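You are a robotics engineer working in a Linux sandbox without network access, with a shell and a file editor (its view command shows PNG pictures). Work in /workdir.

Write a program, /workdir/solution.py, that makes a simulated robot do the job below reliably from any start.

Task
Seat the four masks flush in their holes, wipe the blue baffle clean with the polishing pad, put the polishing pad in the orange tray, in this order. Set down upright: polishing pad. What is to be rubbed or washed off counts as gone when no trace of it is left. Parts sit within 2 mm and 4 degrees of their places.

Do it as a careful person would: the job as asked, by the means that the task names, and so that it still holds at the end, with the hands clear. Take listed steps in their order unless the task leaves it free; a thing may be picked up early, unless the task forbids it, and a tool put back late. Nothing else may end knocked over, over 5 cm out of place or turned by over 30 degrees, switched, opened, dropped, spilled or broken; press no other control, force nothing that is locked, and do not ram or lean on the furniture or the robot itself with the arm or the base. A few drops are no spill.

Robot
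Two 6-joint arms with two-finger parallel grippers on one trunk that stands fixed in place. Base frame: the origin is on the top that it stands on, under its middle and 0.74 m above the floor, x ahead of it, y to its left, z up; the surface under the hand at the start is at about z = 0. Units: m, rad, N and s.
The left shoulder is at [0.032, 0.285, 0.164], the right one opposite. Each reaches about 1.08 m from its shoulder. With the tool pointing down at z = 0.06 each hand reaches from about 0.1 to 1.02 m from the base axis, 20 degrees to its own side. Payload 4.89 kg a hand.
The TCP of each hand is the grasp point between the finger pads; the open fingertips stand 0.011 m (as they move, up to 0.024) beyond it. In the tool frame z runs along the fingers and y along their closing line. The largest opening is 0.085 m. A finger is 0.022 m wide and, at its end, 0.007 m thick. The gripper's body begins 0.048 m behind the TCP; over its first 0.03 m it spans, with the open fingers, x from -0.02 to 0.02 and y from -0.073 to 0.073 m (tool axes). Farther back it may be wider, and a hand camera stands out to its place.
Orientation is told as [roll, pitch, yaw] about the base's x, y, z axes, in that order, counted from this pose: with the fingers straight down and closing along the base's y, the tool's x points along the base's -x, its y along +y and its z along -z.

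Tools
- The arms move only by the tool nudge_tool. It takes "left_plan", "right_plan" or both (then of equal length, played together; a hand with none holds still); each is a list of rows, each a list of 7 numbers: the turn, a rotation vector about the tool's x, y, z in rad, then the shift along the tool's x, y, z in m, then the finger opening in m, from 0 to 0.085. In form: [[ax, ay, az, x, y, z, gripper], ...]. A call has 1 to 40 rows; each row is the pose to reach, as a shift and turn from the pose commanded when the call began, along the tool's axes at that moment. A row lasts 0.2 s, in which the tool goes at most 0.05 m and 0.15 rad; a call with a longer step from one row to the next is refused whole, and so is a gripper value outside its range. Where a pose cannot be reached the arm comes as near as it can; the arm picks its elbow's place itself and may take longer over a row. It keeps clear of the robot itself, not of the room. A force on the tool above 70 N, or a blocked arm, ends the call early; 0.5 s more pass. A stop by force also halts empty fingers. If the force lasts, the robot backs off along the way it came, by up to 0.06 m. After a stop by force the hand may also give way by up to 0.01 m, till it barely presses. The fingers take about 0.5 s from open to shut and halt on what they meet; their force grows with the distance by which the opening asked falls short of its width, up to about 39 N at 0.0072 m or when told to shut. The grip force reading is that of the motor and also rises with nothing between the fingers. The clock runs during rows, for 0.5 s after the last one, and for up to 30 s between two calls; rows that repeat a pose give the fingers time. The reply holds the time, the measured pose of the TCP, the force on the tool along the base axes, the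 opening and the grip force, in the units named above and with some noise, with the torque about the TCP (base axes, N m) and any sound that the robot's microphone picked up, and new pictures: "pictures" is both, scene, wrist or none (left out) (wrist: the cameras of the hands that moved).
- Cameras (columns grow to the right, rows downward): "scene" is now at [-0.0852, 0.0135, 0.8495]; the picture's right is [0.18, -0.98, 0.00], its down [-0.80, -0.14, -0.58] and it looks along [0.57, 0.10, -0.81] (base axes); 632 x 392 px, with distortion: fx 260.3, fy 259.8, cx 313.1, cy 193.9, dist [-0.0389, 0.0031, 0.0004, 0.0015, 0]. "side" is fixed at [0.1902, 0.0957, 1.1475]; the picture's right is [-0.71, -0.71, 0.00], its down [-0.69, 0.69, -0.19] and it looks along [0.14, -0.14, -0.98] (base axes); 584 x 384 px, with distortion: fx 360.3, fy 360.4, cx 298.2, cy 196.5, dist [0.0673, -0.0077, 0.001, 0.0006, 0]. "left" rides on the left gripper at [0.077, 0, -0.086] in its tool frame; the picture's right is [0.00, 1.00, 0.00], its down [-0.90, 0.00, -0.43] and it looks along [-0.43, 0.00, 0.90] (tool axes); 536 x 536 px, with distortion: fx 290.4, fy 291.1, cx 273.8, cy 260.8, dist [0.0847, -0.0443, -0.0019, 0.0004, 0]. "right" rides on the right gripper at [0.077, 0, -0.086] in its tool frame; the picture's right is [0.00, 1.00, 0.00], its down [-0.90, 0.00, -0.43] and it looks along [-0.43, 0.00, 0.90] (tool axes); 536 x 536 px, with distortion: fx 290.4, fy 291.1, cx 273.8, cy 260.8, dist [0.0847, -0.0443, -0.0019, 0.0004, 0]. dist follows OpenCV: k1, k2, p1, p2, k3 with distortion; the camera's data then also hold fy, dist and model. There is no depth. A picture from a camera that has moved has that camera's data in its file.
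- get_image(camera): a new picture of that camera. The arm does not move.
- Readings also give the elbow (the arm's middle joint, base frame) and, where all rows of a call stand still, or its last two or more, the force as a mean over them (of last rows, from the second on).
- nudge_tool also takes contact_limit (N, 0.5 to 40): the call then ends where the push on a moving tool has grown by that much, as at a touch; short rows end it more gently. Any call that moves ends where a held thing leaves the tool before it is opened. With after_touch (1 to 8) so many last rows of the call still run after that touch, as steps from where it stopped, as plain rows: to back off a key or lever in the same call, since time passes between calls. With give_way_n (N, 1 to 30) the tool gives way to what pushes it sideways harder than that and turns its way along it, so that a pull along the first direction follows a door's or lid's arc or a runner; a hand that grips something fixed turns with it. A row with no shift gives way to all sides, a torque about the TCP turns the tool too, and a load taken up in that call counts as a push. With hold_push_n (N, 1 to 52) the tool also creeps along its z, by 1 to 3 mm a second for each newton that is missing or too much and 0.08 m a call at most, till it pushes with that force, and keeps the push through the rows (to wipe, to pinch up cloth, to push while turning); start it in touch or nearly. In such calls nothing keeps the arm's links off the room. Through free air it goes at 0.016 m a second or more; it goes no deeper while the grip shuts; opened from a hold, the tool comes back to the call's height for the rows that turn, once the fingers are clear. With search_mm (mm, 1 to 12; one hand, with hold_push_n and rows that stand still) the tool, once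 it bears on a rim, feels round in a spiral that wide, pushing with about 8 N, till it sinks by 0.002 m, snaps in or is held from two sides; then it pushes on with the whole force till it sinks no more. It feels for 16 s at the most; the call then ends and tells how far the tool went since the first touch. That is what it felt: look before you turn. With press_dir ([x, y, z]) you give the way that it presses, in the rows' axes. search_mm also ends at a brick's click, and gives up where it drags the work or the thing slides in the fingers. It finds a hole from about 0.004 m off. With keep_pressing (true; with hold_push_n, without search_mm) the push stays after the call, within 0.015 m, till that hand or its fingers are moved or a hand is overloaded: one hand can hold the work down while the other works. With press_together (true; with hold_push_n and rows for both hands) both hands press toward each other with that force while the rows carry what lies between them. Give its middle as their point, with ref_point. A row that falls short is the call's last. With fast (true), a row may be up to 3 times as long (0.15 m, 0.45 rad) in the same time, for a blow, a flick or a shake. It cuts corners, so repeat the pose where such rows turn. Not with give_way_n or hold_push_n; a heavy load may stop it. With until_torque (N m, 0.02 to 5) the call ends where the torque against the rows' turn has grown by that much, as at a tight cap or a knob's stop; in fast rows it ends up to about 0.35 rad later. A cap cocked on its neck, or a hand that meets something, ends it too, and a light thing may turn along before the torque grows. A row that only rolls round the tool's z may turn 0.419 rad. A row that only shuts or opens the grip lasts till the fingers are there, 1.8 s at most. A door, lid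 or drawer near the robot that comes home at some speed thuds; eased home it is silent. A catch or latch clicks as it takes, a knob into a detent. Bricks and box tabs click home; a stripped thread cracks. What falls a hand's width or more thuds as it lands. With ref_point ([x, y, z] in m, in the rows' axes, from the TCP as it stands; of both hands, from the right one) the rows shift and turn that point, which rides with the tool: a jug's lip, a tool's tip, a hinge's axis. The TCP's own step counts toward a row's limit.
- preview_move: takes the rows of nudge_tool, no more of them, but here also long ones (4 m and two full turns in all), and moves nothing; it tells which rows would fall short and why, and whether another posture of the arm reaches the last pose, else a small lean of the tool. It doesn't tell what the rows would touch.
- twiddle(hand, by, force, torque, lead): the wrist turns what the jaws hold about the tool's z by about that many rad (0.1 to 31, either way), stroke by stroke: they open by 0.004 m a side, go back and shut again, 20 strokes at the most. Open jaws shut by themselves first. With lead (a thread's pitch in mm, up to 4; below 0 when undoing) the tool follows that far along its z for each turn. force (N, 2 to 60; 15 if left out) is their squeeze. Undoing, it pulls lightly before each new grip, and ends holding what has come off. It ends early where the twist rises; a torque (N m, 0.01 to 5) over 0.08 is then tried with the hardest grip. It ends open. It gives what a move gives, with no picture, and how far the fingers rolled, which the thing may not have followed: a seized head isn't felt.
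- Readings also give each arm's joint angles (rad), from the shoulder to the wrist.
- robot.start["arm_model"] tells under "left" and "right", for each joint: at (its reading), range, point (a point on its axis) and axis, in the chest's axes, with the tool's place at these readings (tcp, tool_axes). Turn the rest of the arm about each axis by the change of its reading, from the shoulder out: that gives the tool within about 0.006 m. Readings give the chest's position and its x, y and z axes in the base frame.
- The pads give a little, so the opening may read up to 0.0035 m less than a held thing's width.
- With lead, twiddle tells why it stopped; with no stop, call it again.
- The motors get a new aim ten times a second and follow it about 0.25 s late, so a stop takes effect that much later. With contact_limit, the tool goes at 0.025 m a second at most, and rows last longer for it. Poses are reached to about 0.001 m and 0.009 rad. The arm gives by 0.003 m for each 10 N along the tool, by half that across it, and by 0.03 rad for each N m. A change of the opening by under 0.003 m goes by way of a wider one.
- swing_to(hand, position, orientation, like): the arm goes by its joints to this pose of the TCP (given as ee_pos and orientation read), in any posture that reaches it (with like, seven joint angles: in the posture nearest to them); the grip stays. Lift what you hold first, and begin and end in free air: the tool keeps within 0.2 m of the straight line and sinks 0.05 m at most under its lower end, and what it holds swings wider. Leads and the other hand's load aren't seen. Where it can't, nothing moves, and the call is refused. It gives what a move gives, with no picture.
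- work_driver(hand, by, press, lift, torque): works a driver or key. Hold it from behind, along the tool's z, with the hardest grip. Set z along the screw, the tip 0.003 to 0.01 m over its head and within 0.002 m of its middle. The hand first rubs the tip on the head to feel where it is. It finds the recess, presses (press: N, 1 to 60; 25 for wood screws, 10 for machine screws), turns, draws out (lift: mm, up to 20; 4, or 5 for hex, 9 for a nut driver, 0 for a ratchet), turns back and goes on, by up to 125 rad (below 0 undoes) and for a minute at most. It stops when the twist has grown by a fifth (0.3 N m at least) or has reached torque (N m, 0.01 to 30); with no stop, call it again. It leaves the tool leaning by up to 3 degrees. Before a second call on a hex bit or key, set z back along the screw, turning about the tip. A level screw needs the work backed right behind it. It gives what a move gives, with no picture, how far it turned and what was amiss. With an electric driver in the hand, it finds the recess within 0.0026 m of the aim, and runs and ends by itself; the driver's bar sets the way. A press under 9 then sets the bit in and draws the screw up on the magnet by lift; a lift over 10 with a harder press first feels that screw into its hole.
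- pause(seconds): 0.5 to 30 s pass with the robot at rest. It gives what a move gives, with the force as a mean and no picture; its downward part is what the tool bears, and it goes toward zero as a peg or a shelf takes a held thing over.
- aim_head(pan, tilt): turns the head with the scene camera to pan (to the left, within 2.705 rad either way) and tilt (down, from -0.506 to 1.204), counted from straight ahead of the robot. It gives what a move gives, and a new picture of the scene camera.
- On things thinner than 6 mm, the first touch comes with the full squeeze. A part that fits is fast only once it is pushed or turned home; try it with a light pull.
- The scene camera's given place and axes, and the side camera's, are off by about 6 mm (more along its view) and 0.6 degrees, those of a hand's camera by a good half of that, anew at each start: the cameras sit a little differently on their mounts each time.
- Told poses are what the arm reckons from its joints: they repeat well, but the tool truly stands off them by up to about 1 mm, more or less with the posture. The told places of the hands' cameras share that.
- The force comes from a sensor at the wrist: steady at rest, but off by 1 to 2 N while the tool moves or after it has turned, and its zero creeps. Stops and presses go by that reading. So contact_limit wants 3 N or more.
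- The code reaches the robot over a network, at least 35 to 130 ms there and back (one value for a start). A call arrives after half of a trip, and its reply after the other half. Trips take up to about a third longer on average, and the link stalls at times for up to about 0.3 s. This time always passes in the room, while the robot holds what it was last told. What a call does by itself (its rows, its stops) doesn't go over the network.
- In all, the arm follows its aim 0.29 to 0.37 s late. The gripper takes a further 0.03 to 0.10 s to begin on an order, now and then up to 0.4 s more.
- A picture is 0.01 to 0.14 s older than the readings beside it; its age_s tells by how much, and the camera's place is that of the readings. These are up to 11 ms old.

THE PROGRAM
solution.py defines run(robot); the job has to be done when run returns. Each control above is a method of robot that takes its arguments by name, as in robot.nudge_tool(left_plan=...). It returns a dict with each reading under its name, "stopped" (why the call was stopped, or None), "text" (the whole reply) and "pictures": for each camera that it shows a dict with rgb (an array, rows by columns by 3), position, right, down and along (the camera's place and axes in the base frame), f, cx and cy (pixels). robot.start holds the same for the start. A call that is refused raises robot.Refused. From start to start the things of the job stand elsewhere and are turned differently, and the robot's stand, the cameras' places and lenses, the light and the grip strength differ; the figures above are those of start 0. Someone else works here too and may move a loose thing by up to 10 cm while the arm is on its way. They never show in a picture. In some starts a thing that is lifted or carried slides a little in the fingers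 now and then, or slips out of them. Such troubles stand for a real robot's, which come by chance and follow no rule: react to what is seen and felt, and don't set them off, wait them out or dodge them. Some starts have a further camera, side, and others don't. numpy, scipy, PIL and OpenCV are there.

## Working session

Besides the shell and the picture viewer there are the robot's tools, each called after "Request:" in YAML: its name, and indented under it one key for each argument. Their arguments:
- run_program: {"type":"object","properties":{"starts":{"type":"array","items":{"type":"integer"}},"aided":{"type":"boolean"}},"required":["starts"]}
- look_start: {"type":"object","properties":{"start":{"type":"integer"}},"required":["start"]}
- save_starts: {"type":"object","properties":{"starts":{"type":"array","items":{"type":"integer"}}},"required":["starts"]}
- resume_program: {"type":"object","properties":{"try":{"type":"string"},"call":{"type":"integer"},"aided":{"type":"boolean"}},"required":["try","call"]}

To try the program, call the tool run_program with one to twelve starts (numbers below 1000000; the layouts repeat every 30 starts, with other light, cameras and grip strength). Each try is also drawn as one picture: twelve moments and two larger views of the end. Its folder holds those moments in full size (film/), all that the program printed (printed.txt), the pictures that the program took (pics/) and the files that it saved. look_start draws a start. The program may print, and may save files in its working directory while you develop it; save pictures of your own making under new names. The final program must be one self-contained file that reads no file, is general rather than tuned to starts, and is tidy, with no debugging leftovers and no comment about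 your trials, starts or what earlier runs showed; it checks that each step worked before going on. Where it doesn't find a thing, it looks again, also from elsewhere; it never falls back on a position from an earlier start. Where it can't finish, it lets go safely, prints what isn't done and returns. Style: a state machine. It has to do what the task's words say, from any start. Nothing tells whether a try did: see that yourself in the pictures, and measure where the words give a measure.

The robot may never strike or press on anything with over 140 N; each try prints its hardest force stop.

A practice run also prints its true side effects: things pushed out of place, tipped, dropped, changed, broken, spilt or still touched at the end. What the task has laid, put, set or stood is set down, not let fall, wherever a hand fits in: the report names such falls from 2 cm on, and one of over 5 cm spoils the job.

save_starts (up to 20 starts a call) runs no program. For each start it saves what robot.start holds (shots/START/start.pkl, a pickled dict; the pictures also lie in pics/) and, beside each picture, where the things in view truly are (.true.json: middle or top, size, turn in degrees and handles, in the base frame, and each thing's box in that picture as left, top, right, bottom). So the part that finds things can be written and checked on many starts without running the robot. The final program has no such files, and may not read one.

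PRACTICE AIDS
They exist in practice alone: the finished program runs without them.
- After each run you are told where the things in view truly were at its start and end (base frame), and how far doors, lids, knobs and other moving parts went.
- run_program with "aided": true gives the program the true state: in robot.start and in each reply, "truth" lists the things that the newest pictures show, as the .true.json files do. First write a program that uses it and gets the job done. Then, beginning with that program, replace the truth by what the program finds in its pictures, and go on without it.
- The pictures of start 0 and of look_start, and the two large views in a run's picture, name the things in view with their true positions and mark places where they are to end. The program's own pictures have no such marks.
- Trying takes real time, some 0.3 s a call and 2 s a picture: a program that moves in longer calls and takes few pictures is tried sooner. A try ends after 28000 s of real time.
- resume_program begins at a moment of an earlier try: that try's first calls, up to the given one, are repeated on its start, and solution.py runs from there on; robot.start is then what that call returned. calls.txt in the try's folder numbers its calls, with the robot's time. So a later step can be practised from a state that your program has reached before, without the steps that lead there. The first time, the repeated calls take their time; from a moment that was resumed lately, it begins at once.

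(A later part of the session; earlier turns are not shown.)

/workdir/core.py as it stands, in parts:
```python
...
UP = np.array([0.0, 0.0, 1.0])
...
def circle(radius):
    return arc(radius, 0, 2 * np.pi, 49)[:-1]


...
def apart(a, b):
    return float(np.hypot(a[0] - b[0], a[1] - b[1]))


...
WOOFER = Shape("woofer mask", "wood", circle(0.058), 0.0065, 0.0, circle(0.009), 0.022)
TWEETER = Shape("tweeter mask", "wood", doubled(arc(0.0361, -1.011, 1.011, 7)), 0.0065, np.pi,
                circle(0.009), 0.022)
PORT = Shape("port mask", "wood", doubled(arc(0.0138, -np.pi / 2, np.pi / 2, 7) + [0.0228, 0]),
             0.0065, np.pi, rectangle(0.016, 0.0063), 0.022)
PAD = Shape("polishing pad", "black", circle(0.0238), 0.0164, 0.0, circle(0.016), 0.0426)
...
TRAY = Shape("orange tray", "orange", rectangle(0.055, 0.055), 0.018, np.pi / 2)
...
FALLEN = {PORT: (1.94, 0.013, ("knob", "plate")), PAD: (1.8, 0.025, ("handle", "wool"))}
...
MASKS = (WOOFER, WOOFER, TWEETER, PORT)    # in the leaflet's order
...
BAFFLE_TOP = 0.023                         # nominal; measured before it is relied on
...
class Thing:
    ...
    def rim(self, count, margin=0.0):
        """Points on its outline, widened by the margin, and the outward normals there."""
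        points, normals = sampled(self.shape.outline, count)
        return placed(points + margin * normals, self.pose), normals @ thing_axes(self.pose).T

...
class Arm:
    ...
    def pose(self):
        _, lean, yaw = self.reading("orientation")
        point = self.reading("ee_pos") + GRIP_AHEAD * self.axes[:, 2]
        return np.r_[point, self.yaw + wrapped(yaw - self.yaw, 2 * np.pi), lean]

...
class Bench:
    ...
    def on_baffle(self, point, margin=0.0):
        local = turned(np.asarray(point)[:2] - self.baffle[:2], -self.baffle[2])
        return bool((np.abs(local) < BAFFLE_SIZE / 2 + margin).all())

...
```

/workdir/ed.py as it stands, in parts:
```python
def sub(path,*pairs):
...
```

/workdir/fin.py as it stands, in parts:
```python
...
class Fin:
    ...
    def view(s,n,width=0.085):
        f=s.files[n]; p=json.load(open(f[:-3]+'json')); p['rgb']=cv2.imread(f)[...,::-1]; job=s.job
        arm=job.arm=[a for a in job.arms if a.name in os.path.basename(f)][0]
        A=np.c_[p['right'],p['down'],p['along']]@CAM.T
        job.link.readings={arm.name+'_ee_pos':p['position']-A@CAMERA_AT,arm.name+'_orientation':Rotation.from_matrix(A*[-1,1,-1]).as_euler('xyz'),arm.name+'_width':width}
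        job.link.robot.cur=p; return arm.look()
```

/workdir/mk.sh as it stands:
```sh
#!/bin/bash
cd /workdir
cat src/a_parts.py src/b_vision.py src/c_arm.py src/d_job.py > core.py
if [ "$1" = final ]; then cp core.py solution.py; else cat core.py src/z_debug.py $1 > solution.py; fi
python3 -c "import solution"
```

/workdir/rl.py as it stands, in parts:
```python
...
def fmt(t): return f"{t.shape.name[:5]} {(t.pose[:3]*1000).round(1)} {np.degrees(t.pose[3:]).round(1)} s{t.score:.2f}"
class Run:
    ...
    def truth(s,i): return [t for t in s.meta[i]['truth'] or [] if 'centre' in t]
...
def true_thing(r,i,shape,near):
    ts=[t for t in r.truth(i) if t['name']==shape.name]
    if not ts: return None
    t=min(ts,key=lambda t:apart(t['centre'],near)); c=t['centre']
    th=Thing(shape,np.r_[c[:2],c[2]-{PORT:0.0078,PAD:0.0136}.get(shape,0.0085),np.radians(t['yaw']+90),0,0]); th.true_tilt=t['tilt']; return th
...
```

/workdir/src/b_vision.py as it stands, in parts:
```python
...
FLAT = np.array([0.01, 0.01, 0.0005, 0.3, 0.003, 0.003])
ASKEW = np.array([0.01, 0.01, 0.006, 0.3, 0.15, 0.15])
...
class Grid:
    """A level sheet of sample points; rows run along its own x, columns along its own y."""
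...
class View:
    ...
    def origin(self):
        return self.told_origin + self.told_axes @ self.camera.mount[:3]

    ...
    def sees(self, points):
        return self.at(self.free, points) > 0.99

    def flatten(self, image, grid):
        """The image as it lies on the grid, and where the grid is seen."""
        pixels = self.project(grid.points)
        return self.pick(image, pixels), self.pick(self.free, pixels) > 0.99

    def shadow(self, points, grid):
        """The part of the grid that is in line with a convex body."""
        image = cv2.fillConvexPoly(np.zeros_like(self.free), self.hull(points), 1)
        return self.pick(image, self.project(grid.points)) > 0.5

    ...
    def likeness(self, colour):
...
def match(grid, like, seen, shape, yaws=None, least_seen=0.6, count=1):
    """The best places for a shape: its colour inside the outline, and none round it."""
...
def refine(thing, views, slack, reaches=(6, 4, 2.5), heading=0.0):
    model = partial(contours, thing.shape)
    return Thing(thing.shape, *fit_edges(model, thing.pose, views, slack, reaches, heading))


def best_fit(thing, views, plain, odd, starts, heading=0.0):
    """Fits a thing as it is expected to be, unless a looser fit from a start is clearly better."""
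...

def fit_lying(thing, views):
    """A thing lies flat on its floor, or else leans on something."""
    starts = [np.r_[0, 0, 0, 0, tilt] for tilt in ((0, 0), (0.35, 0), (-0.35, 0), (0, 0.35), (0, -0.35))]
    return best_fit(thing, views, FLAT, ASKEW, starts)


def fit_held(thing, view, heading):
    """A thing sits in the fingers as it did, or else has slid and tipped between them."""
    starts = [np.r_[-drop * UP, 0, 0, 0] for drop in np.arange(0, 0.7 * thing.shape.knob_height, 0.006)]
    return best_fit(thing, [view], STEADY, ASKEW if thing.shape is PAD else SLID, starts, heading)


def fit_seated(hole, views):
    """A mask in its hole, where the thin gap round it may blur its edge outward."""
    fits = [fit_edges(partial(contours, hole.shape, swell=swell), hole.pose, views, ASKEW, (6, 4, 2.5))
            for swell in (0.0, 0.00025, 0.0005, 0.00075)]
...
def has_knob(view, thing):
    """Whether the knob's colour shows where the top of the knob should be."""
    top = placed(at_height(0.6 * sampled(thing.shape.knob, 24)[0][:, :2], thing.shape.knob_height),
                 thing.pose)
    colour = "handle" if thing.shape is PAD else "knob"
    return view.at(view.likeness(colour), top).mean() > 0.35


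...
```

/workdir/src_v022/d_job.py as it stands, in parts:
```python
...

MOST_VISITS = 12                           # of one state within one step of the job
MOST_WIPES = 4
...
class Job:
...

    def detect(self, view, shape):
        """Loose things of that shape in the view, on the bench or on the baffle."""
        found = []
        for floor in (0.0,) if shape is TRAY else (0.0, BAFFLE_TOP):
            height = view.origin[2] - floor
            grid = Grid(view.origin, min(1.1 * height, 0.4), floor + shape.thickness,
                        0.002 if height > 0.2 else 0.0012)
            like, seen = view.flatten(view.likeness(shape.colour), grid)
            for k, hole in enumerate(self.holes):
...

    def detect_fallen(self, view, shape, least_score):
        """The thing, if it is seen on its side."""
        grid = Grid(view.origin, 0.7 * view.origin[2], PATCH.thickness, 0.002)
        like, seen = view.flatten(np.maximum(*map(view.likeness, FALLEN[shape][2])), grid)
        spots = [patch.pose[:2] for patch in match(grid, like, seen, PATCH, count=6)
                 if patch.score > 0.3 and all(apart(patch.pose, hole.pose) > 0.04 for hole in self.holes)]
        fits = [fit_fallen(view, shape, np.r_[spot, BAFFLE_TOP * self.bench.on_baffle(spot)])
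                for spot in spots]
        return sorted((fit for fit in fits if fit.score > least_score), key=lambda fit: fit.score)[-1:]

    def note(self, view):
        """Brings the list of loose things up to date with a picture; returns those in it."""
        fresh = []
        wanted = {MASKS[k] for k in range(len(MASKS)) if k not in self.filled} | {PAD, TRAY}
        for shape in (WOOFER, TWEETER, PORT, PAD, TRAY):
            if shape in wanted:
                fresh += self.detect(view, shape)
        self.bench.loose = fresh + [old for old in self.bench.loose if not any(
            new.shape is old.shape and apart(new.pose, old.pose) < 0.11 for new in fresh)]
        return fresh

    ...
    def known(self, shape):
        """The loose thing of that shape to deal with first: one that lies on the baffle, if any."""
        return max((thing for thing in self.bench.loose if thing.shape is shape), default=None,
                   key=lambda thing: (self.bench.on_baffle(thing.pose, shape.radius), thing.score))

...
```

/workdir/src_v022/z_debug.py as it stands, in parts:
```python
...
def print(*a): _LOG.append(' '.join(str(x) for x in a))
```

```bash
cd /workdir && python3 - <<'E'
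from ed import sub
sub('src/b_vision.py',('def fit_lying(thing, views):','def fit_held('),'''def fit_lying(thing, views):
    """A thing lies flat on its floor, or else leans on something.

    Dark things beside the pad blur its place, so it is also tried round about.
    """
    starts = [np.r_[0, 0, 0, 0, tilt] for tilt in ((0, 0), (0.35, 0), (-0.35, 0), (0, 0.35), (0, -0.35))]
    fit = best_fit(thing, views, FLAT, ASKEW, starts)
    if thing.shape is not PAD or fit.score > 0.65:
        return fit
    beside = max((refine(Thing(PAD, thing.pose + np.r_[aside, 0, 0, 0, 0]), views, FLAT)
                  for aside in (*circle(0.009)[::8], *circle(0.018)[::4])), key=lambda fit: fit.score)
    return beside if beside.score > 0.65 else fit


''')
sub('src/d_job.py',('    def detect(self, view, shape):','    def detect_fallen('),'''    def patches(self, view, shape):
        """Places in the view, on the bench or on the baffle, with the colour and size of a shape."""
        found = []
        for floor in (0.0,) if shape is TRAY else (0.0, BAFFLE_TOP):
            height = view.origin[2] - floor
            grid = Grid(view.origin, min(1.1 * height, 0.4), floor + shape.thickness,
                        0.002 if height > 0.2 else 0.0012)
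            like, seen = view.flatten(view.likeness(shape.colour), grid)
            for k, hole in enumerate(self.holes):
                if (k in self.filled) == (shape.colour == "wood"):
                    like = like * ~view.shadow(hole.rim(32, 0.002)[0], grid)
            for thing in match(grid, like, seen, shape, count=3):
                over = self.bench.on_baffle(thing.pose, 0.02 if floor else -0.02)
                if thing.score > (0.38 if shape is PAD else 0.55) and over == bool(floor):
                    found.append(thing)
        return found

    def detect_tray(self, view):
        """The tray, if it is in the view; where only a part of it shows, it stays as it is known."""
        old = self.known(TRAY)
        return [old if old and new.score < 0.85 and apart(new.pose, old.pose) < 0.045 else new
                for new in self.patches(view, TRAY)[:1]]

    def detect(self, view, shape):
        """Loose things of that shape: where their colour shows or they last lay, if the edges agree."""
        last_seen = [Thing(shape, old.pose, 0.5) for old in self.bench.loose
                     if old.shape is shape and not old.fallen and view.sees(old.rim(16)[0]).all()]
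        fits = [(guess, fit_lying(guess, [view])) for guess in self.patches(view, shape) + last_seen]
        found = [Thing(shape, fit.pose, guess.score + fit.score) for guess, fit in fits
                 if fit.score > 0.56 and has_knob(view, fit)]
        kept = []
        for thing in sorted(found, key=lambda thing: -thing.score):
            if all(apart(thing.pose, other.pose) > shape.radius for other in kept):
                kept.append(thing)
        if shape in self.handled and shape in FALLEN and not any(thing.score > 1.5 for thing in kept):
            return self.detect_fallen(view, shape, 0.6 if kept else 0.52) or kept
        return kept

''',
'''        fresh = []
        wanted = {MASKS[k] for k in range(len(MASKS)) if k not in self.filled} | {PAD, TRAY}
        for shape in (WOOFER, TWEETER, PORT, PAD, TRAY):
''','''        fresh = self.detect_tray(view)
        wanted = {MASKS[k] for k in range(len(MASKS)) if k not in self.filled} | {PAD}
        for shape in (WOOFER, TWEETER, PORT, PAD):
''','MOST_VISITS = 12 ','MOST_VISITS = 18 ')
E
./mk.sh; cat > t26.py <<'E'
from fin import *
r=Fin('022_start113'); j=r.job; j.handled={PAD}
for k in range(4): j.filled[k]=j.holes[k]
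for n in (198,239,242,244,249,284,289,292,294,296,299,306,314,333,336):
    v=r.view(n); keep=j.bench.loose; j.bench.loose=[]; a=j.detect(v,PAD); j.bench.loose=keep
    print(n,[fmt(t) for t in a],[fmt(t) for t in j.note(v) if t.shape is PAD])
E
python3 t26.py
```

```text
198 ['polis [ 398.8 -245.4   16.8] [-0.2 -0.   0. ] s1.45'] ['polis [ 398.8 -245.4   16.8] [-0.2 -0.   0. ] s1.45']
239 ['polis [ 404.8 -247.2   16.4] [-0. -0.  0.] s1.62'] ['polis [ 404.8 -247.2   16.4] [-0. -0.  0.] s1.62']
242 ['polis [ 405.3 -247.2   16.9] [-0.1 -0.   0. ] s1.38'] ['polis [ 405.3 -247.2   16.9] [-0.1 -0.   0. ] s1.38']
244 ['polis [ 405.4 -247.    16.4] [-0. -0.  0.] s1.69'] ['polis [ 405.4 -247.    16.4] [-0. -0.  0.] s1.69']
249 ['polis [ 404.4 -247.2   18.7] [ 0.8  0.1 -0.5] s1.43'] ['polis [ 404.4 -247.2   18.7] [ 0.8  0.1 -0.5] s1.43']
284 ['polis [ 258.4 -218.    16.3] [ 0.  0. -0.] s1.55', 'polis [ 560.3 -341.9   21.4] [ 17.7 -24.  -12.8] s1.06'] ['polis [ 258.4 -218.    16.3] [ 0.  0. -0.] s1.55', 'polis [ 560.3 -341.9   21.4] [ 17.7 -24.  -12.8] s1.06']
289 ['polis [ 257.9 -218.3   16.3] [-0.  0. -0.] s1.52'] ['polis [ 257.9 -218.3   16.3] [-0.  0. -0.] s1.52']
292 ['polis [ 258.3 -218.    16.7] [-0.2 -0.   0. ] s1.15'] ['polis [ 258.3 -218.    16.7] [-0.1 -0.  -0. ] s1.22']
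294 ['polis [ 258.4 -217.7   16.4] [ 0. -0. -0.] s1.44'] ['polis [ 258.4 -217.7   16.4] [ 0. -0. -0.] s1.44']
296 ['polis [ 257.9 -218.2   16.4] [-0.  0. -0.] s1.50'] ['polis [ 257.9 -218.2   16.4] [-0.  0. -0.] s1.50']
299 ['polis [ 258.4 -218.1   16.8] [-0.2 -0.   0. ] s1.21'] ['polis [ 257.7 -218.3   17.9] [-0.2 -0.6  0.3] s1.35']
306 ['polis [ 258.6 -218.2   16.4] [-0.1  0.   0. ] s1.27'] ['polis [ 258.5 -218.3   17.3] [0.1 0.9 0. ] s1.27']
314 ['polis [ 258.5 -217.9   16.4] [-0.  0.  0.] s1.26'] ['polis [ 258.5 -217.9   16.4] [-0.  0.  0.] s1.26']
333 ['polis [ 257.9 -218.2   14.2] [-0.6  0.2 -1.5] s1.46'] ['polis [ 257.9 -218.2   14.2] [-0.6  0.2 -1.5] s1.46']
336 ['polis [ 258.5 -218.3   16.5] [-0.  0.  0.] s1.27'] ['polis [ 258.3 -218.3   17.1] [-0.3  0.4 -0.1] s1.28']
```

```bash
cd /workdir && python3 - <<'E'
from ed import sub
sub('src/d_job.py','''                 if fit.score > 0.56 and has_knob(view, fit)]''','''                 if fit.score > max(0.56, 1.12 - guess.score) and has_knob(view, fit)]''')
E
./mk.sh; cat > regress.py <<'E'
from fin import *
from multiprocessing import Pool
def one(d):
    r=Run(d); j=r.job; out=[]; n=0; j.handled={PAD,PORT}
    for i,m in enumerate(r.meta):
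        if m['state'] not in('locate','approach','recover','survey','check_stow','stand_up') or m['grip'] or not m['truth']: continue
        v=r.view(i); fresh=j.note(v)
        for t in fresh:
            T=true_thing(r,i,t.shape,t.pose); n+=1
            if T is None or apart(T.pose,t.pose)>(0.02 if t.fallen or t.shape is TRAY else 0.007) or t.fallen!=(T.true_tilt>60): out.append(f"FP {d[5:]} {i} {m['state']} {fmt(t)} true {T and fmt(T)}")
        for s in (WOOFER,TWEETER,PORT,PAD):
            for x in r.truth(i):
                if x['name']!=s.name: continue
                T=true_thing(r,i,s,x['centre'])
                if any(apart(T.pose,h.pose)<.01 for h in j.holes) or apart(T.pose,v.origin)>.7*v.origin[2]: continue
                if v.sees(np.vstack([T.rim(16,.004)[0],T.pose[:3]+s.knob_height*UP])).all() and not any(t.shape is s and apart(t.pose,T.pose)<.02 for t in fresh): out.append(f"MISS {d[5:]} {i} {m['state']} {fmt(T)} {T.true_tilt}")
    return out,n
res=Pool(2).map(one,sum((sorted(glob.glob(f'runs/{p}_start*')) for p in sys.argv[1:]),[]))
print(sum(n for _,n in res),'detections'); print('\n'.join(' '.join(l.split()) for o,_ in res for l in o))
E
python3 regress.py 017 018 019 020 021 | cut -c1-170
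```

```text
Still running in the background as job /tmp/bash_jobs.1000/428a754430fe (pid 7714).
```

```bash
cd /workdir && head -40 /tmp/bash_jobs.1000/428a754430fe/stdout; wc -l /tmp/bash_jobs.1000/428a754430fe/stdout; tail -3 /tmp/bash_jobs.1000/428a754430fe/stderr
```

```text
1410 detections
FP 018_start47 26 recover polis [596.2 514.5 17.5] [-2.7 24.4 -6.4] s1.14 true polis [ 355. -264. 16.4] [4. 0. 0.] s1.00
FP 019_start51 21 approach woofe [289.2 347.2 6. ] [-0. 0. -0.] s1.94 true woofe [282. 342. 5.5] [5. 0. 0.] s1.00
FP 020_start58 46 approach polis [ 362.8 -262. 25. ] [ 82.5 13.5 102.3] s0.53 true polis [ 382. -267. 16.4] [4. 0. 0.] s1.00
MISS 020_start61 32 approach port [ 237. -369. 5.2] [-8. 0. 0.] s1.00 0
FP 021_start76 17 approach woofe [194.2 427.3 6.5] [ 0.1 0. -0. ] s1.89 true woofe [187. 433. 5.5] [-11. 0. 0.] s1.00
6 /tmp/bash_jobs.1000/428a754430fe/stdout
```

Request:
run_program:
  starts: [113,77,78,79,80,81,82,83,84,85,86,87]
  aided: true

```text
start 113: the program ran to its end; ended at 412 s after 188 calls; force stops 0; side effects: none; picture: runs/023_start113/film.png
truly, at the start (base frame, m): woofer mask middle [0.222, 0.376, 0.014], turned -114.0 degrees; woofer mask middle [0.393, 0.374, 0.014], turned -82.0 degrees; tweeter mask middle [0.219, -0.261, 0.014], turned -59.0 degrees; port mask middle [0.185, -0.372, 0.013], turned -95.0 degrees; polishing pad middle [0.397, -0.246, 0.03], turned -90.0 degrees; blue baffle middle [0.302, 0.035, 0.014], turned -90.0 degrees; orange tray top [0.365, -0.37, 0.004], turned -90.0 degrees; leaflet middle [0.596, 0.082, 0.133], turned -89.0 degrees; orange tray middle [0.365, -0.37, 0.009], turned -90.0 degrees; notebook middle [0.6, -0.435, 0.007], turned -6.0 degrees;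 pen pot middle [0.61, 0.535, 0.049], turned -90.0 degrees
truly, at the end (base frame, m): woofer mask middle [0.33, -0.047, 0.031], turned -114.0 degrees; woofer mask middle [0.33, 0.162, 0.031], turned -82.0 degrees; tweeter mask middle [0.331, 0.057, 0.031], turned -90.0 degrees; port mask middle [0.331, -0.14, 0.03], turned -90.0 degrees; polishing pad middle [0.365, -0.37, 0.034], turned -135.0 degrees; blue baffle middle [0.302, 0.035, 0.014], turned -90.0 degrees; orange tray top [0.365, -0.37, 0.004], turned -90.0 degrees; orange tray middle [0.365, -0.37, 0.009], turned -90.0 degrees; pen pot middle [0.61, 0.535, 0.049], turned -90.0 degrees; notebook middle [0.6, -0.435, 0.007], turned -6.0 degrees
Done: masks seated, baffle clean, pad upright in the tray.

start 77: the program ran to its end; ended at 447 s after 198 calls; force stops 0; side effects: none; picture: runs/023_start77/film.png
truly, at the start (base frame, m): woofer mask middle [0.253, 0.35, 0.014], turned -99.0 degrees; woofer mask middle [0.499, 0.335, 0.014], turned -73.0 degrees; tweeter mask middle [0.24, -0.255, 0.014], turned -55.0 degrees; port mask middle [0.128, -0.224, 0.013], turned -125.0 degrees; polishing pad middle [0.355, -0.263, 0.03], turned -86.0 degrees; blue baffle middle [0.302, 0.035, 0.014], turned -90.0 degrees; orange tray top [0.365, -0.37, 0.004], turned -90.0 degrees; leaflet middle [0.579, -0.045, 0.133], turned -82.0 degrees; notebook middle [0.6, -0.435, 0.007], turned -6.0 degrees; pen pot middle [0.61, 0.535, 0.049], turned -90.0 degrees; orange tray middle [0.365, -0.37, 0.009], turned -90.0 degrees
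truly, at the end (base frame, m): woofer mask middle [0.331, -0.048, 0.031], turned -100.0 degrees; woofer mask middle [0.331, 0.162, 0.031], turned -73.0 degrees; tweeter mask middle [0.33, 0.057, 0.031], turned -90.0 degrees; port mask middle [0.33, -0.14, 0.03], turned -90.0 degrees; polishing pad middle [0.363, -0.369, 0.034], turned -85.0 degrees; blue baffle middle [0.302, 0.035, 0.014], turned -90.0 degrees; orange tray top [0.365, -0.37, 0.004], turned -90.0 degrees; orange tray middle [0.365, -0.37, 0.009], turned -90.0 degrees; pen pot middle [0.61, 0.535, 0.049], turned -90.0 degrees; notebook middle [0.6, -0.435, 0.007], turned -6.0 degrees
Done: masks seated, baffle clean, pad upright in the tray.

start 78: the program ran to its end; ended at 420 s after 192 calls; force stops 0; side effects: none; picture: runs/023_start78/film.png
truly, at the start (base frame, m): woofer mask middle [0.204, 0.363, 0.014], turned -70.0 degrees; woofer mask middle [0.394, 0.367, 0.014], turned -114.0 degrees; tweeter mask middle [0.24, -0.255, 0.014], turned -55.0 degrees; port mask middle [0.139, -0.275, 0.013], turned -90.0 degrees; polishing pad middle [0.418, -0.253, 0.03], turned -85.0 degrees; blue baffle middle [0.302, 0.035, 0.014], turned -90.0 degrees; orange tray top [0.365, -0.37, 0.004], turned -90.0 degrees; leaflet middle [0.559, -0.009, 0.133], turned -90.0 degrees; notebook middle [0.6, -0.435, 0.007], turned -6.0 degrees; orange tray middle [0.365, -0.37, 0.009], turned -90.0 degrees
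truly, at the end (base frame, m): woofer mask middle [0.331, -0.049, 0.031], turned -70.0 degrees; woofer mask middle [0.331, 0.162, 0.031], turned -111.0 degrees; tweeter mask middle [0.33, 0.057, 0.031], turned -90.0 degrees; port mask middle [0.33, -0.14, 0.03], turned -91.0 degrees; polishing pad middle [0.363, -0.37, 0.034], turned -113.0 degrees; blue baffle middle [0.302, 0.035, 0.014], turned -90.0 degrees; orange tray top [0.365, -0.37, 0.004], turned -90.0 degrees; orange tray middle [0.365, -0.37, 0.009], turned -90.0 degrees; pen pot middle [0.61, 0.535, 0.049], turned -90.0 degrees; notebook middle [0.6, -0.435, 0.007], turned -6.0 degrees
Done: masks seated, baffle clean, pad upright in the tray.

start 79: the program ran to its end; ended at 444 s after 207 calls; force stops 0; side effects: none; picture: runs/023_start79/film.png
truly, at the start (base frame, m): woofer mask middle [0.234, 0.389, 0.014], turned -124.0 degrees; woofer mask middle [0.455, 0.379, 0.014], turned -78.0 degrees; tweeter mask middle [0.251, -0.255, 0.014], turned -59.0 degrees; port mask middle [0.156, -0.266, 0.013], turned -148.0 degrees; polishing pad middle [0.414, -0.268, 0.03], turned -94.0 degrees; blue baffle middle [0.302, 0.035, 0.014], turned -90.0 degrees; orange tray top [0.365, -0.37, 0.004], turned -90.0 degrees; leaflet middle [0.607, -0.083, 0.133], turned -92.0 degrees; orange tray middle [0.365, -0.37, 0.009], turned -90.0 degrees; notebook middle [0.6, -0.435, 0.007], turned -6.0 degrees
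truly, at the end (base frame, m): woofer mask middle [0.331, -0.048, 0.031], turned -124.0 degrees; woofer mask middle [0.33, 0.161, 0.031], turned -75.0 degrees; tweeter mask middle [0.33, 0.057, 0.031], turned -90.0 degrees; port mask middle [0.33, -0.14, 0.03], turned -90.0 degrees; polishing pad middle [0.362, -0.37, 0.034], turned -106.0 degrees; blue baffle middle [0.302, 0.035, 0.014], turned -90.0 degrees; orange tray top [0.365, -0.37, 0.004], turned -90.0 degrees; orange tray middle [0.365, -0.37, 0.009], turned -90.0 degrees; pen pot middle [0.61, 0.535, 0.049], turned -90.0 degrees; notebook middle [0.6, -0.435, 0.007], turned -6.0 degrees
Done: masks seated, baffle clean, pad upright in the tray.

start 80: the program ran to its end; ended at 423 s after 187 calls; force stops 0; side effects: none; picture: runs/023_start80/film.png
truly, at the start (base frame, m): woofer mask middle [0.19, 0.34, 0.014], turned -88.0 degrees; woofer mask middle [0.376, 0.35, 0.014], turned -91.0 degrees; tweeter mask middle [0.223, -0.271, 0.014], turned -80.0 degrees; port mask middle [0.214, -0.371, 0.013], turned -92.0 degrees; polishing pad middle [0.38, -0.263, 0.03], turned -78.0 degrees; blue baffle middle [0.302, 0.035, 0.014], turned -90.0 degrees; orange tray top [0.365, -0.37, 0.004], turned -90.0 degrees; leaflet middle [0.593, -0.004, 0.133], turned -96.0 degrees; notebook middle [0.6, -0.435, 0.007], turned -6.0 degrees; orange tray middle [0.365, -0.37, 0.009], turned -90.0 degrees
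truly, at the end (base frame, m): woofer mask middle [0.33, -0.048, 0.031], turned -89.0 degrees; woofer mask middle [0.33, 0.162, 0.031], turned -91.0 degrees; tweeter mask middle [0.33, 0.057, 0.031], turned -90.0 degrees; port mask middle [0.33, -0.14, 0.03], turned -89.0 degrees; polishing pad middle [0.364, -0.371, 0.034], turned -123.0 degrees; blue baffle middle [0.302, 0.035, 0.014], turned -90.0 degrees; orange tray top [0.365, -0.37, 0.004], turned -90.0 degrees; orange tray middle [0.365, -0.37, 0.009], turned -90.0 degrees; notebook middle [0.6, -0.435, 0.007], turned -6.0 degrees
Done: masks seated, baffle clean, pad upright in the tray.

start 81: the program ran to its end; ended at 423 s after 185 calls; force stops 0; side effects: none; picture: runs/023_start81/film.png
truly, at the start (base frame, m): woofer mask middle [0.203, 0.357, 0.014], turned -90.0 degrees; woofer mask middle [0.35, 0.402, 0.014], turned -85.0 degrees; tweeter mask middle [0.186, -0.254, 0.014], turned -65.0 degrees; port mask middle [0.229, -0.376, 0.013], turned -105.0 degrees; polishing pad middle [0.386, -0.251, 0.03], turned -120.0 degrees; blue baffle middle [0.302, 0.035, 0.014], turned -90.0 degrees; orange tray top [0.365, -0.37, 0.004], turned -90.0 degrees; leaflet middle [0.538, 0.041, 0.133], turned -90.0 degrees; notebook middle [0.6, -0.435, 0.007], turned -6.0 degrees; orange tray middle [0.365, -0.37, 0.009], turned -90.0 degrees; pen pot middle [0.61, 0.535, 0.049], turned -90.0 degrees
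truly, at the end (base frame, m): woofer mask middle [0.331, -0.048, 0.031], turned -90.0 degrees; woofer mask middle [0.33, 0.162, 0.031], turned -85.0 degrees; tweeter mask middle [0.33, 0.057, 0.031], turned -90.0 degrees; port mask middle [0.33, -0.14, 0.03], turned -91.0 degrees; polishing pad middle [0.362, -0.367, 0.034], turned -120.0 degrees; blue baffle middle [0.302, 0.035, 0.014], turned -90.0 degrees; orange tray top [0.365, -0.37, 0.004], turned -90.0 degrees; orange tray middle [0.365, -0.37, 0.009], turned -90.0 degrees; pen pot middle [0.61, 0.535, 0.049], turned -90.0 degrees; notebook middle [0.6, -0.435, 0.007], turned -6.0 degrees
Done: masks seated, baffle clean, pad upright in the tray.

start 82: the program ran to its end; ended at 456 s after 217 calls; force stops 0; side effects: none; picture: runs/023_start82/film.png
truly, at the start (base frame, m): woofer mask middle [0.21, 0.385, 0.014], turned -74.0 degrees; woofer mask middle [0.394, 0.366, 0.014], turned -80.0 degrees; tweeter mask middle [0.231, -0.258, 0.014], turned -53.0 degrees; port mask middle [0.239, -0.359, 0.013], turned -114.0 degrees; polishing pad middle [0.393, -0.253, 0.03], turned -97.0 degrees; blue baffle middle [0.302, 0.035, 0.014], turned -90.0 degrees; orange tray top [0.365, -0.37, 0.004], turned -90.0 degrees; leaflet middle [0.569, 0.046, 0.133], turned -86.0 degrees; notebook middle [0.6, -0.435, 0.007], turned -6.0 degrees; orange tray middle [0.365, -0.37, 0.009], turned -90.0 degrees; pen pot middle [0.61, 0.535, 0.049], turned -90.0 degrees
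truly, at the end (base frame, m): woofer mask middle [0.33, -0.048, 0.031], turned -74.0 degrees; woofer mask middle [0.331, 0.161, 0.031], turned -76.0 degrees; tweeter mask middle [0.33, 0.057, 0.031], turned -90.0 degrees; port mask middle [0.331, -0.14, 0.03], turned -90.0 degrees; polishing pad middle [0.365, -0.37, 0.034], turned -105.0 degrees; blue baffle middle [0.302, 0.035, 0.014], turned -90.0 degrees; orange tray top [0.365, -0.37, 0.004], turned -90.0 degrees; orange tray middle [0.365, -0.37, 0.009], turned -90.0 degrees; pen pot middle [0.61, 0.535, 0.049], turned -90.0 degrees; notebook middle [0.6, -0.435, 0.007], turned -6.0 degrees
Done: masks seated, baffle clean, pad upright in the tray.

start 83: the program ran to its end; ended at 442 s after 188 calls; force stops 0; side effects: none; picture: runs/023_start83/film.png
truly, at the start (base frame, m): woofer mask middle [0.222, 0.376, 0.014], turned -114.0 degrees; woofer mask middle [0.393, 0.374, 0.014], turned -82.0 degrees; tweeter mask middle [0.219, -0.261, 0.014], turned -59.0 degrees; port mask middle [0.185, -0.372, 0.013], turned -95.0 degrees; polishing pad middle [0.397, -0.246, 0.03], turned -90.0 degrees; blue baffle middle [0.302, 0.035, 0.014], turned -90.0 degrees; orange tray top [0.365, -0.37, 0.004], turned -90.0 degrees; leaflet middle [0.596, 0.082, 0.133], turned -89.0 degrees; notebook middle [0.6, -0.435, 0.007], turned -6.0 degrees; pen pot middle [0.61, 0.535, 0.049], turned -90.0 degrees; orange tray middle [0.365, -0.37, 0.009], turned -90.0 degrees
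truly, at the end (base frame, m): woofer mask middle [0.33, -0.047, 0.031], turned -114.0 degrees; woofer mask middle [0.33, 0.162, 0.031], turned -82.0 degrees; tweeter mask middle [0.33, 0.057, 0.031], turned -90.0 degrees; port mask middle [0.33, -0.14, 0.03], turned -90.0 degrees; polishing pad middle [0.364, -0.37, 0.034], turned -135.0 degrees; blue baffle middle [0.302, 0.035, 0.014], turned -90.0 degrees; orange tray top [0.365, -0.37, 0.004], turned -90.0 degrees; orange tray middle [0.365, -0.37, 0.009], turned -90.0 degrees; pen pot middle [0.61, 0.535, 0.049], turned -90.0 degrees; notebook middle [0.6, -0.435, 0.007], turned -6.0 degrees
Done: masks seated, baffle clean, pad upright in the tray.

start 84: the program ran to its end; ended at 474 s after 212 calls; force stops 0; side effects: none; picture: runs/023_start84/film.png
truly, at the start (base frame, m): woofer mask middle [0.202, 0.363, 0.014], turned -101.0 degrees; woofer mask middle [0.399, 0.398, 0.014], turned -88.0 degrees; tweeter mask middle [0.24, -0.255, 0.014], turned -55.0 degrees; port mask middle [0.102, -0.246, 0.013], turned -112.0 degrees; polishing pad middle [0.417, -0.247, 0.03], turned -68.0 degrees; blue baffle middle [0.302, 0.035, 0.014], turned -90.0 degrees; orange tray top [0.365, -0.37, 0.004], turned -90.0 degrees; leaflet middle [0.579, 0.058, 0.133], turned -92.0 degrees; notebook middle [0.6, -0.435, 0.007], turned -6.0 degrees; orange tray middle [0.365, -0.37, 0.009], turned -90.0 degrees
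truly, at the end (base frame, m): woofer mask middle [0.33, -0.049, 0.031], turned -103.0 degrees; woofer mask middle [0.33, 0.161, 0.031], turned -86.0 degrees; tweeter mask middle [0.33, 0.057, 0.031], turned -90.0 degrees; port mask middle [0.33, -0.141, 0.03], turned -90.0 degrees; polishing pad middle [0.364, -0.369, 0.034], turned -112.0 degrees; blue baffle middle [0.302, 0.034, 0.014], turned -90.0 degrees; orange tray top [0.365, -0.37, 0.004], turned -90.0 degrees; orange tray middle [0.365, -0.37, 0.009], turned -90.0 degrees; pen pot middle [0.61, 0.535, 0.049], turned -90.0 degrees; notebook middle [0.6, -0.435, 0.007], turned -6.0 degrees
Done: masks seated, baffle clean, pad upright in the tray.

start 85: the program ran to its end; ended at 423 s after 183 calls; force stops 0; side effects: none; picture: runs/023_start85/film.png
truly, at the start (base frame, m): woofer mask middle [0.188, 0.359, 0.014], turned -82.0 degrees; woofer mask middle [0.527, 0.32, 0.014], turned -79.0 degrees; tweeter mask middle [0.197, -0.259, 0.014], turned -61.0 degrees; port mask middle [0.231, -0.378, 0.013], turned -110.0 degrees; polishing pad middle [0.379, -0.253, 0.03], turned -88.0 degrees; blue baffle middle [0.302, 0.035, 0.014], turned -90.0 degrees; orange tray top [0.365, -0.37, 0.004], turned -90.0 degrees; leaflet middle [0.562, 0.02, 0.133], turned -89.0 degrees; orange tray middle [0.365, -0.37, 0.009], turned -90.0 degrees; notebook middle [0.6, -0.435, 0.007], turned -6.0 degrees
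truly, at the end (base frame, m): woofer mask middle [0.33, -0.048, 0.031], turned -82.0 degrees; woofer mask middle [0.33, 0.162, 0.031], turned -78.0 degrees; tweeter mask middle [0.33, 0.057, 0.031], turned -90.0 degrees; port mask middle [0.33, -0.14, 0.03], turned -90.0 degrees; polishing pad middle [0.363, -0.367, 0.034], turned -88.0 degrees; blue baffle middle [0.302, 0.035, 0.014], turned -90.0 degrees; orange tray top [0.365, -0.37, 0.004], turned -90.0 degrees; orange tray middle [0.365, -0.37, 0.009], turned -90.0 degrees; pen pot middle [0.61, 0.535, 0.049], turned -90.0 degrees; notebook middle [0.6, -0.435, 0.007], turned -6.0 degrees
Done: masks seated, baffle clean, pad upright in the tray.

start 86: the program ran to its end; ended at 435 s after 196 calls; force stops 0; side effects: none; picture: runs/023_start86/film.png
truly, at the start (base frame, m): woofer mask middle [0.221, 0.358, 0.014], turned -62.0 degrees; woofer mask middle [0.486, 0.35, 0.014], turned -113.0 degrees; tweeter mask middle [0.204, -0.254, 0.014], turned -61.0 degrees; port mask middle [0.182, -0.363, 0.013], turned -97.0 degrees; polishing pad middle [0.43, -0.232, 0.03], turned -83.0 degrees; blue baffle middle [0.302, 0.035, 0.014], turned -90.0 degrees; orange tray top [0.365, -0.37, 0.004], turned -90.0 degrees; leaflet middle [0.599, 0.025, 0.133], turned -89.0 degrees; notebook middle [0.6, -0.435, 0.007], turned -6.0 degrees; orange tray middle [0.365, -0.37, 0.009], turned -90.0 degrees
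truly, at the end (base frame, m): woofer mask middle [0.33, -0.047, 0.031], turned -65.0 degrees; woofer mask middle [0.33, 0.162, 0.031], turned -112.0 degrees; tweeter mask middle [0.33, 0.057, 0.031], turned -90.0 degrees; port mask middle [0.33, -0.14, 0.03], turned -90.0 degrees; polishing pad middle [0.364, -0.37, 0.034], turned -82.0 degrees; blue baffle middle [0.302, 0.035, 0.014], turned -90.0 degrees; orange tray top [0.365, -0.37, 0.004], turned -90.0 degrees; orange tray middle [0.365, -0.37, 0.009], turned -90.0 degrees; pen pot middle [0.61, 0.535, 0.049], turned -90.0 degrees; notebook middle [0.6, -0.435, 0.007], turned -6.0 degrees
Done: masks seated, baffle clean, pad upright in the tray.

start 87: the program ran to its end; ended at 411 s after 187 calls; force stops 0; side effects: none; picture: runs/023_start87/film.png
truly, at the start (base frame, m): woofer mask middle [0.201, 0.346, 0.014], turned -67.0 degrees; woofer mask middle [0.453, 0.382, 0.014], turned -113.0 degrees; tweeter mask middle [0.213, -0.255, 0.014], turned -52.0 degrees; port mask middle [0.333, -0.254, 0.013], turned -113.0 degrees; polishing pad middle [0.448, -0.229, 0.03], turned -87.0 degrees; blue baffle middle [0.302, 0.035, 0.014], turned -90.0 degrees; orange tray top [0.365, -0.37, 0.004], turned -90.0 degrees; leaflet middle [0.578, 0.037, 0.133], turned -83.0 degrees; pen pot middle [0.61, 0.535, 0.049], turned -90.0 degrees; orange tray middle [0.365, -0.37, 0.009], turned -90.0 degrees; notebook middle [0.6, -0.435, 0.007], turned -6.0 degrees
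truly, at the end (base frame, m): woofer mask middle [0.329, -0.048, 0.031], turned -68.0 degrees; woofer mask middle [0.331, 0.162, 0.031], turned -113.0 degrees; tweeter mask middle [0.33, 0.056, 0.031], turned -90.0 degrees; port mask middle [0.331, -0.14, 0.03], turned -91.0 degrees; polishing pad middle [0.364, -0.369, 0.034], turned -84.0 degrees; blue baffle middle [0.302, 0.035, 0.014], turned -90.0 degrees; orange tray top [0.365, -0.37, 0.004], turned -90.0 degrees; orange tray middle [0.365, -0.37, 0.009], turned -90.0 degrees; pen pot middle [0.61, 0.535, 0.049], turned -90.0 degrees; notebook middle [0.6, -0.435, 0.007], turned -6.0 degrees
Done: masks seated, baffle clean, pad upright in the tray.
```

```bash
cd /workdir; rm -rf src_v023; cp -r src src_v023; python3 odd.py 023 | grep -v "bears on the rim\| held \| CHECK " | cut -c1-170
```

```text
== 023_start77
[67s c35 v14] APPROACH left the woofer mask is not where it was seen; looking again
== 023_start78
[121s c59 v22] APPROACH left the woofer mask is not where it was seen; looking again
== 023_start79
[365s c160 v52] STOW right stow: the polishing pad has left the fingers
== 023_start80
== 023_start81
== 023_start82
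[236s c109 v38] GRIP right grip: the fingers did not shut on the port mask
== 023_start83
== 023_start84
[138s c65 v23] CARRY left carry: the woofer mask has left the fingers
[216s c100 v34] APPROACH right the tweeter mask is not where it was seen; looking again
== 023_start85
== 023_start86
[79s c42 v15] CHECK_GRIP left the woofer mask has slid in the fingers
== 023_start87
== 023_start113
```

```bash
cd /workdir && ./mk.sh final && md5sum solution.py && awk 'length>110' solution.py | wc -l && grep -ciE "truth|pickle|debug|practice|trial" solution.py; tail -5 solution.py
```

```text
f8dff56c926655aad8875b552a40a1ad  solution.py
0
0
        return State.DONE


def run(robot):
    Job(robot).run()
```

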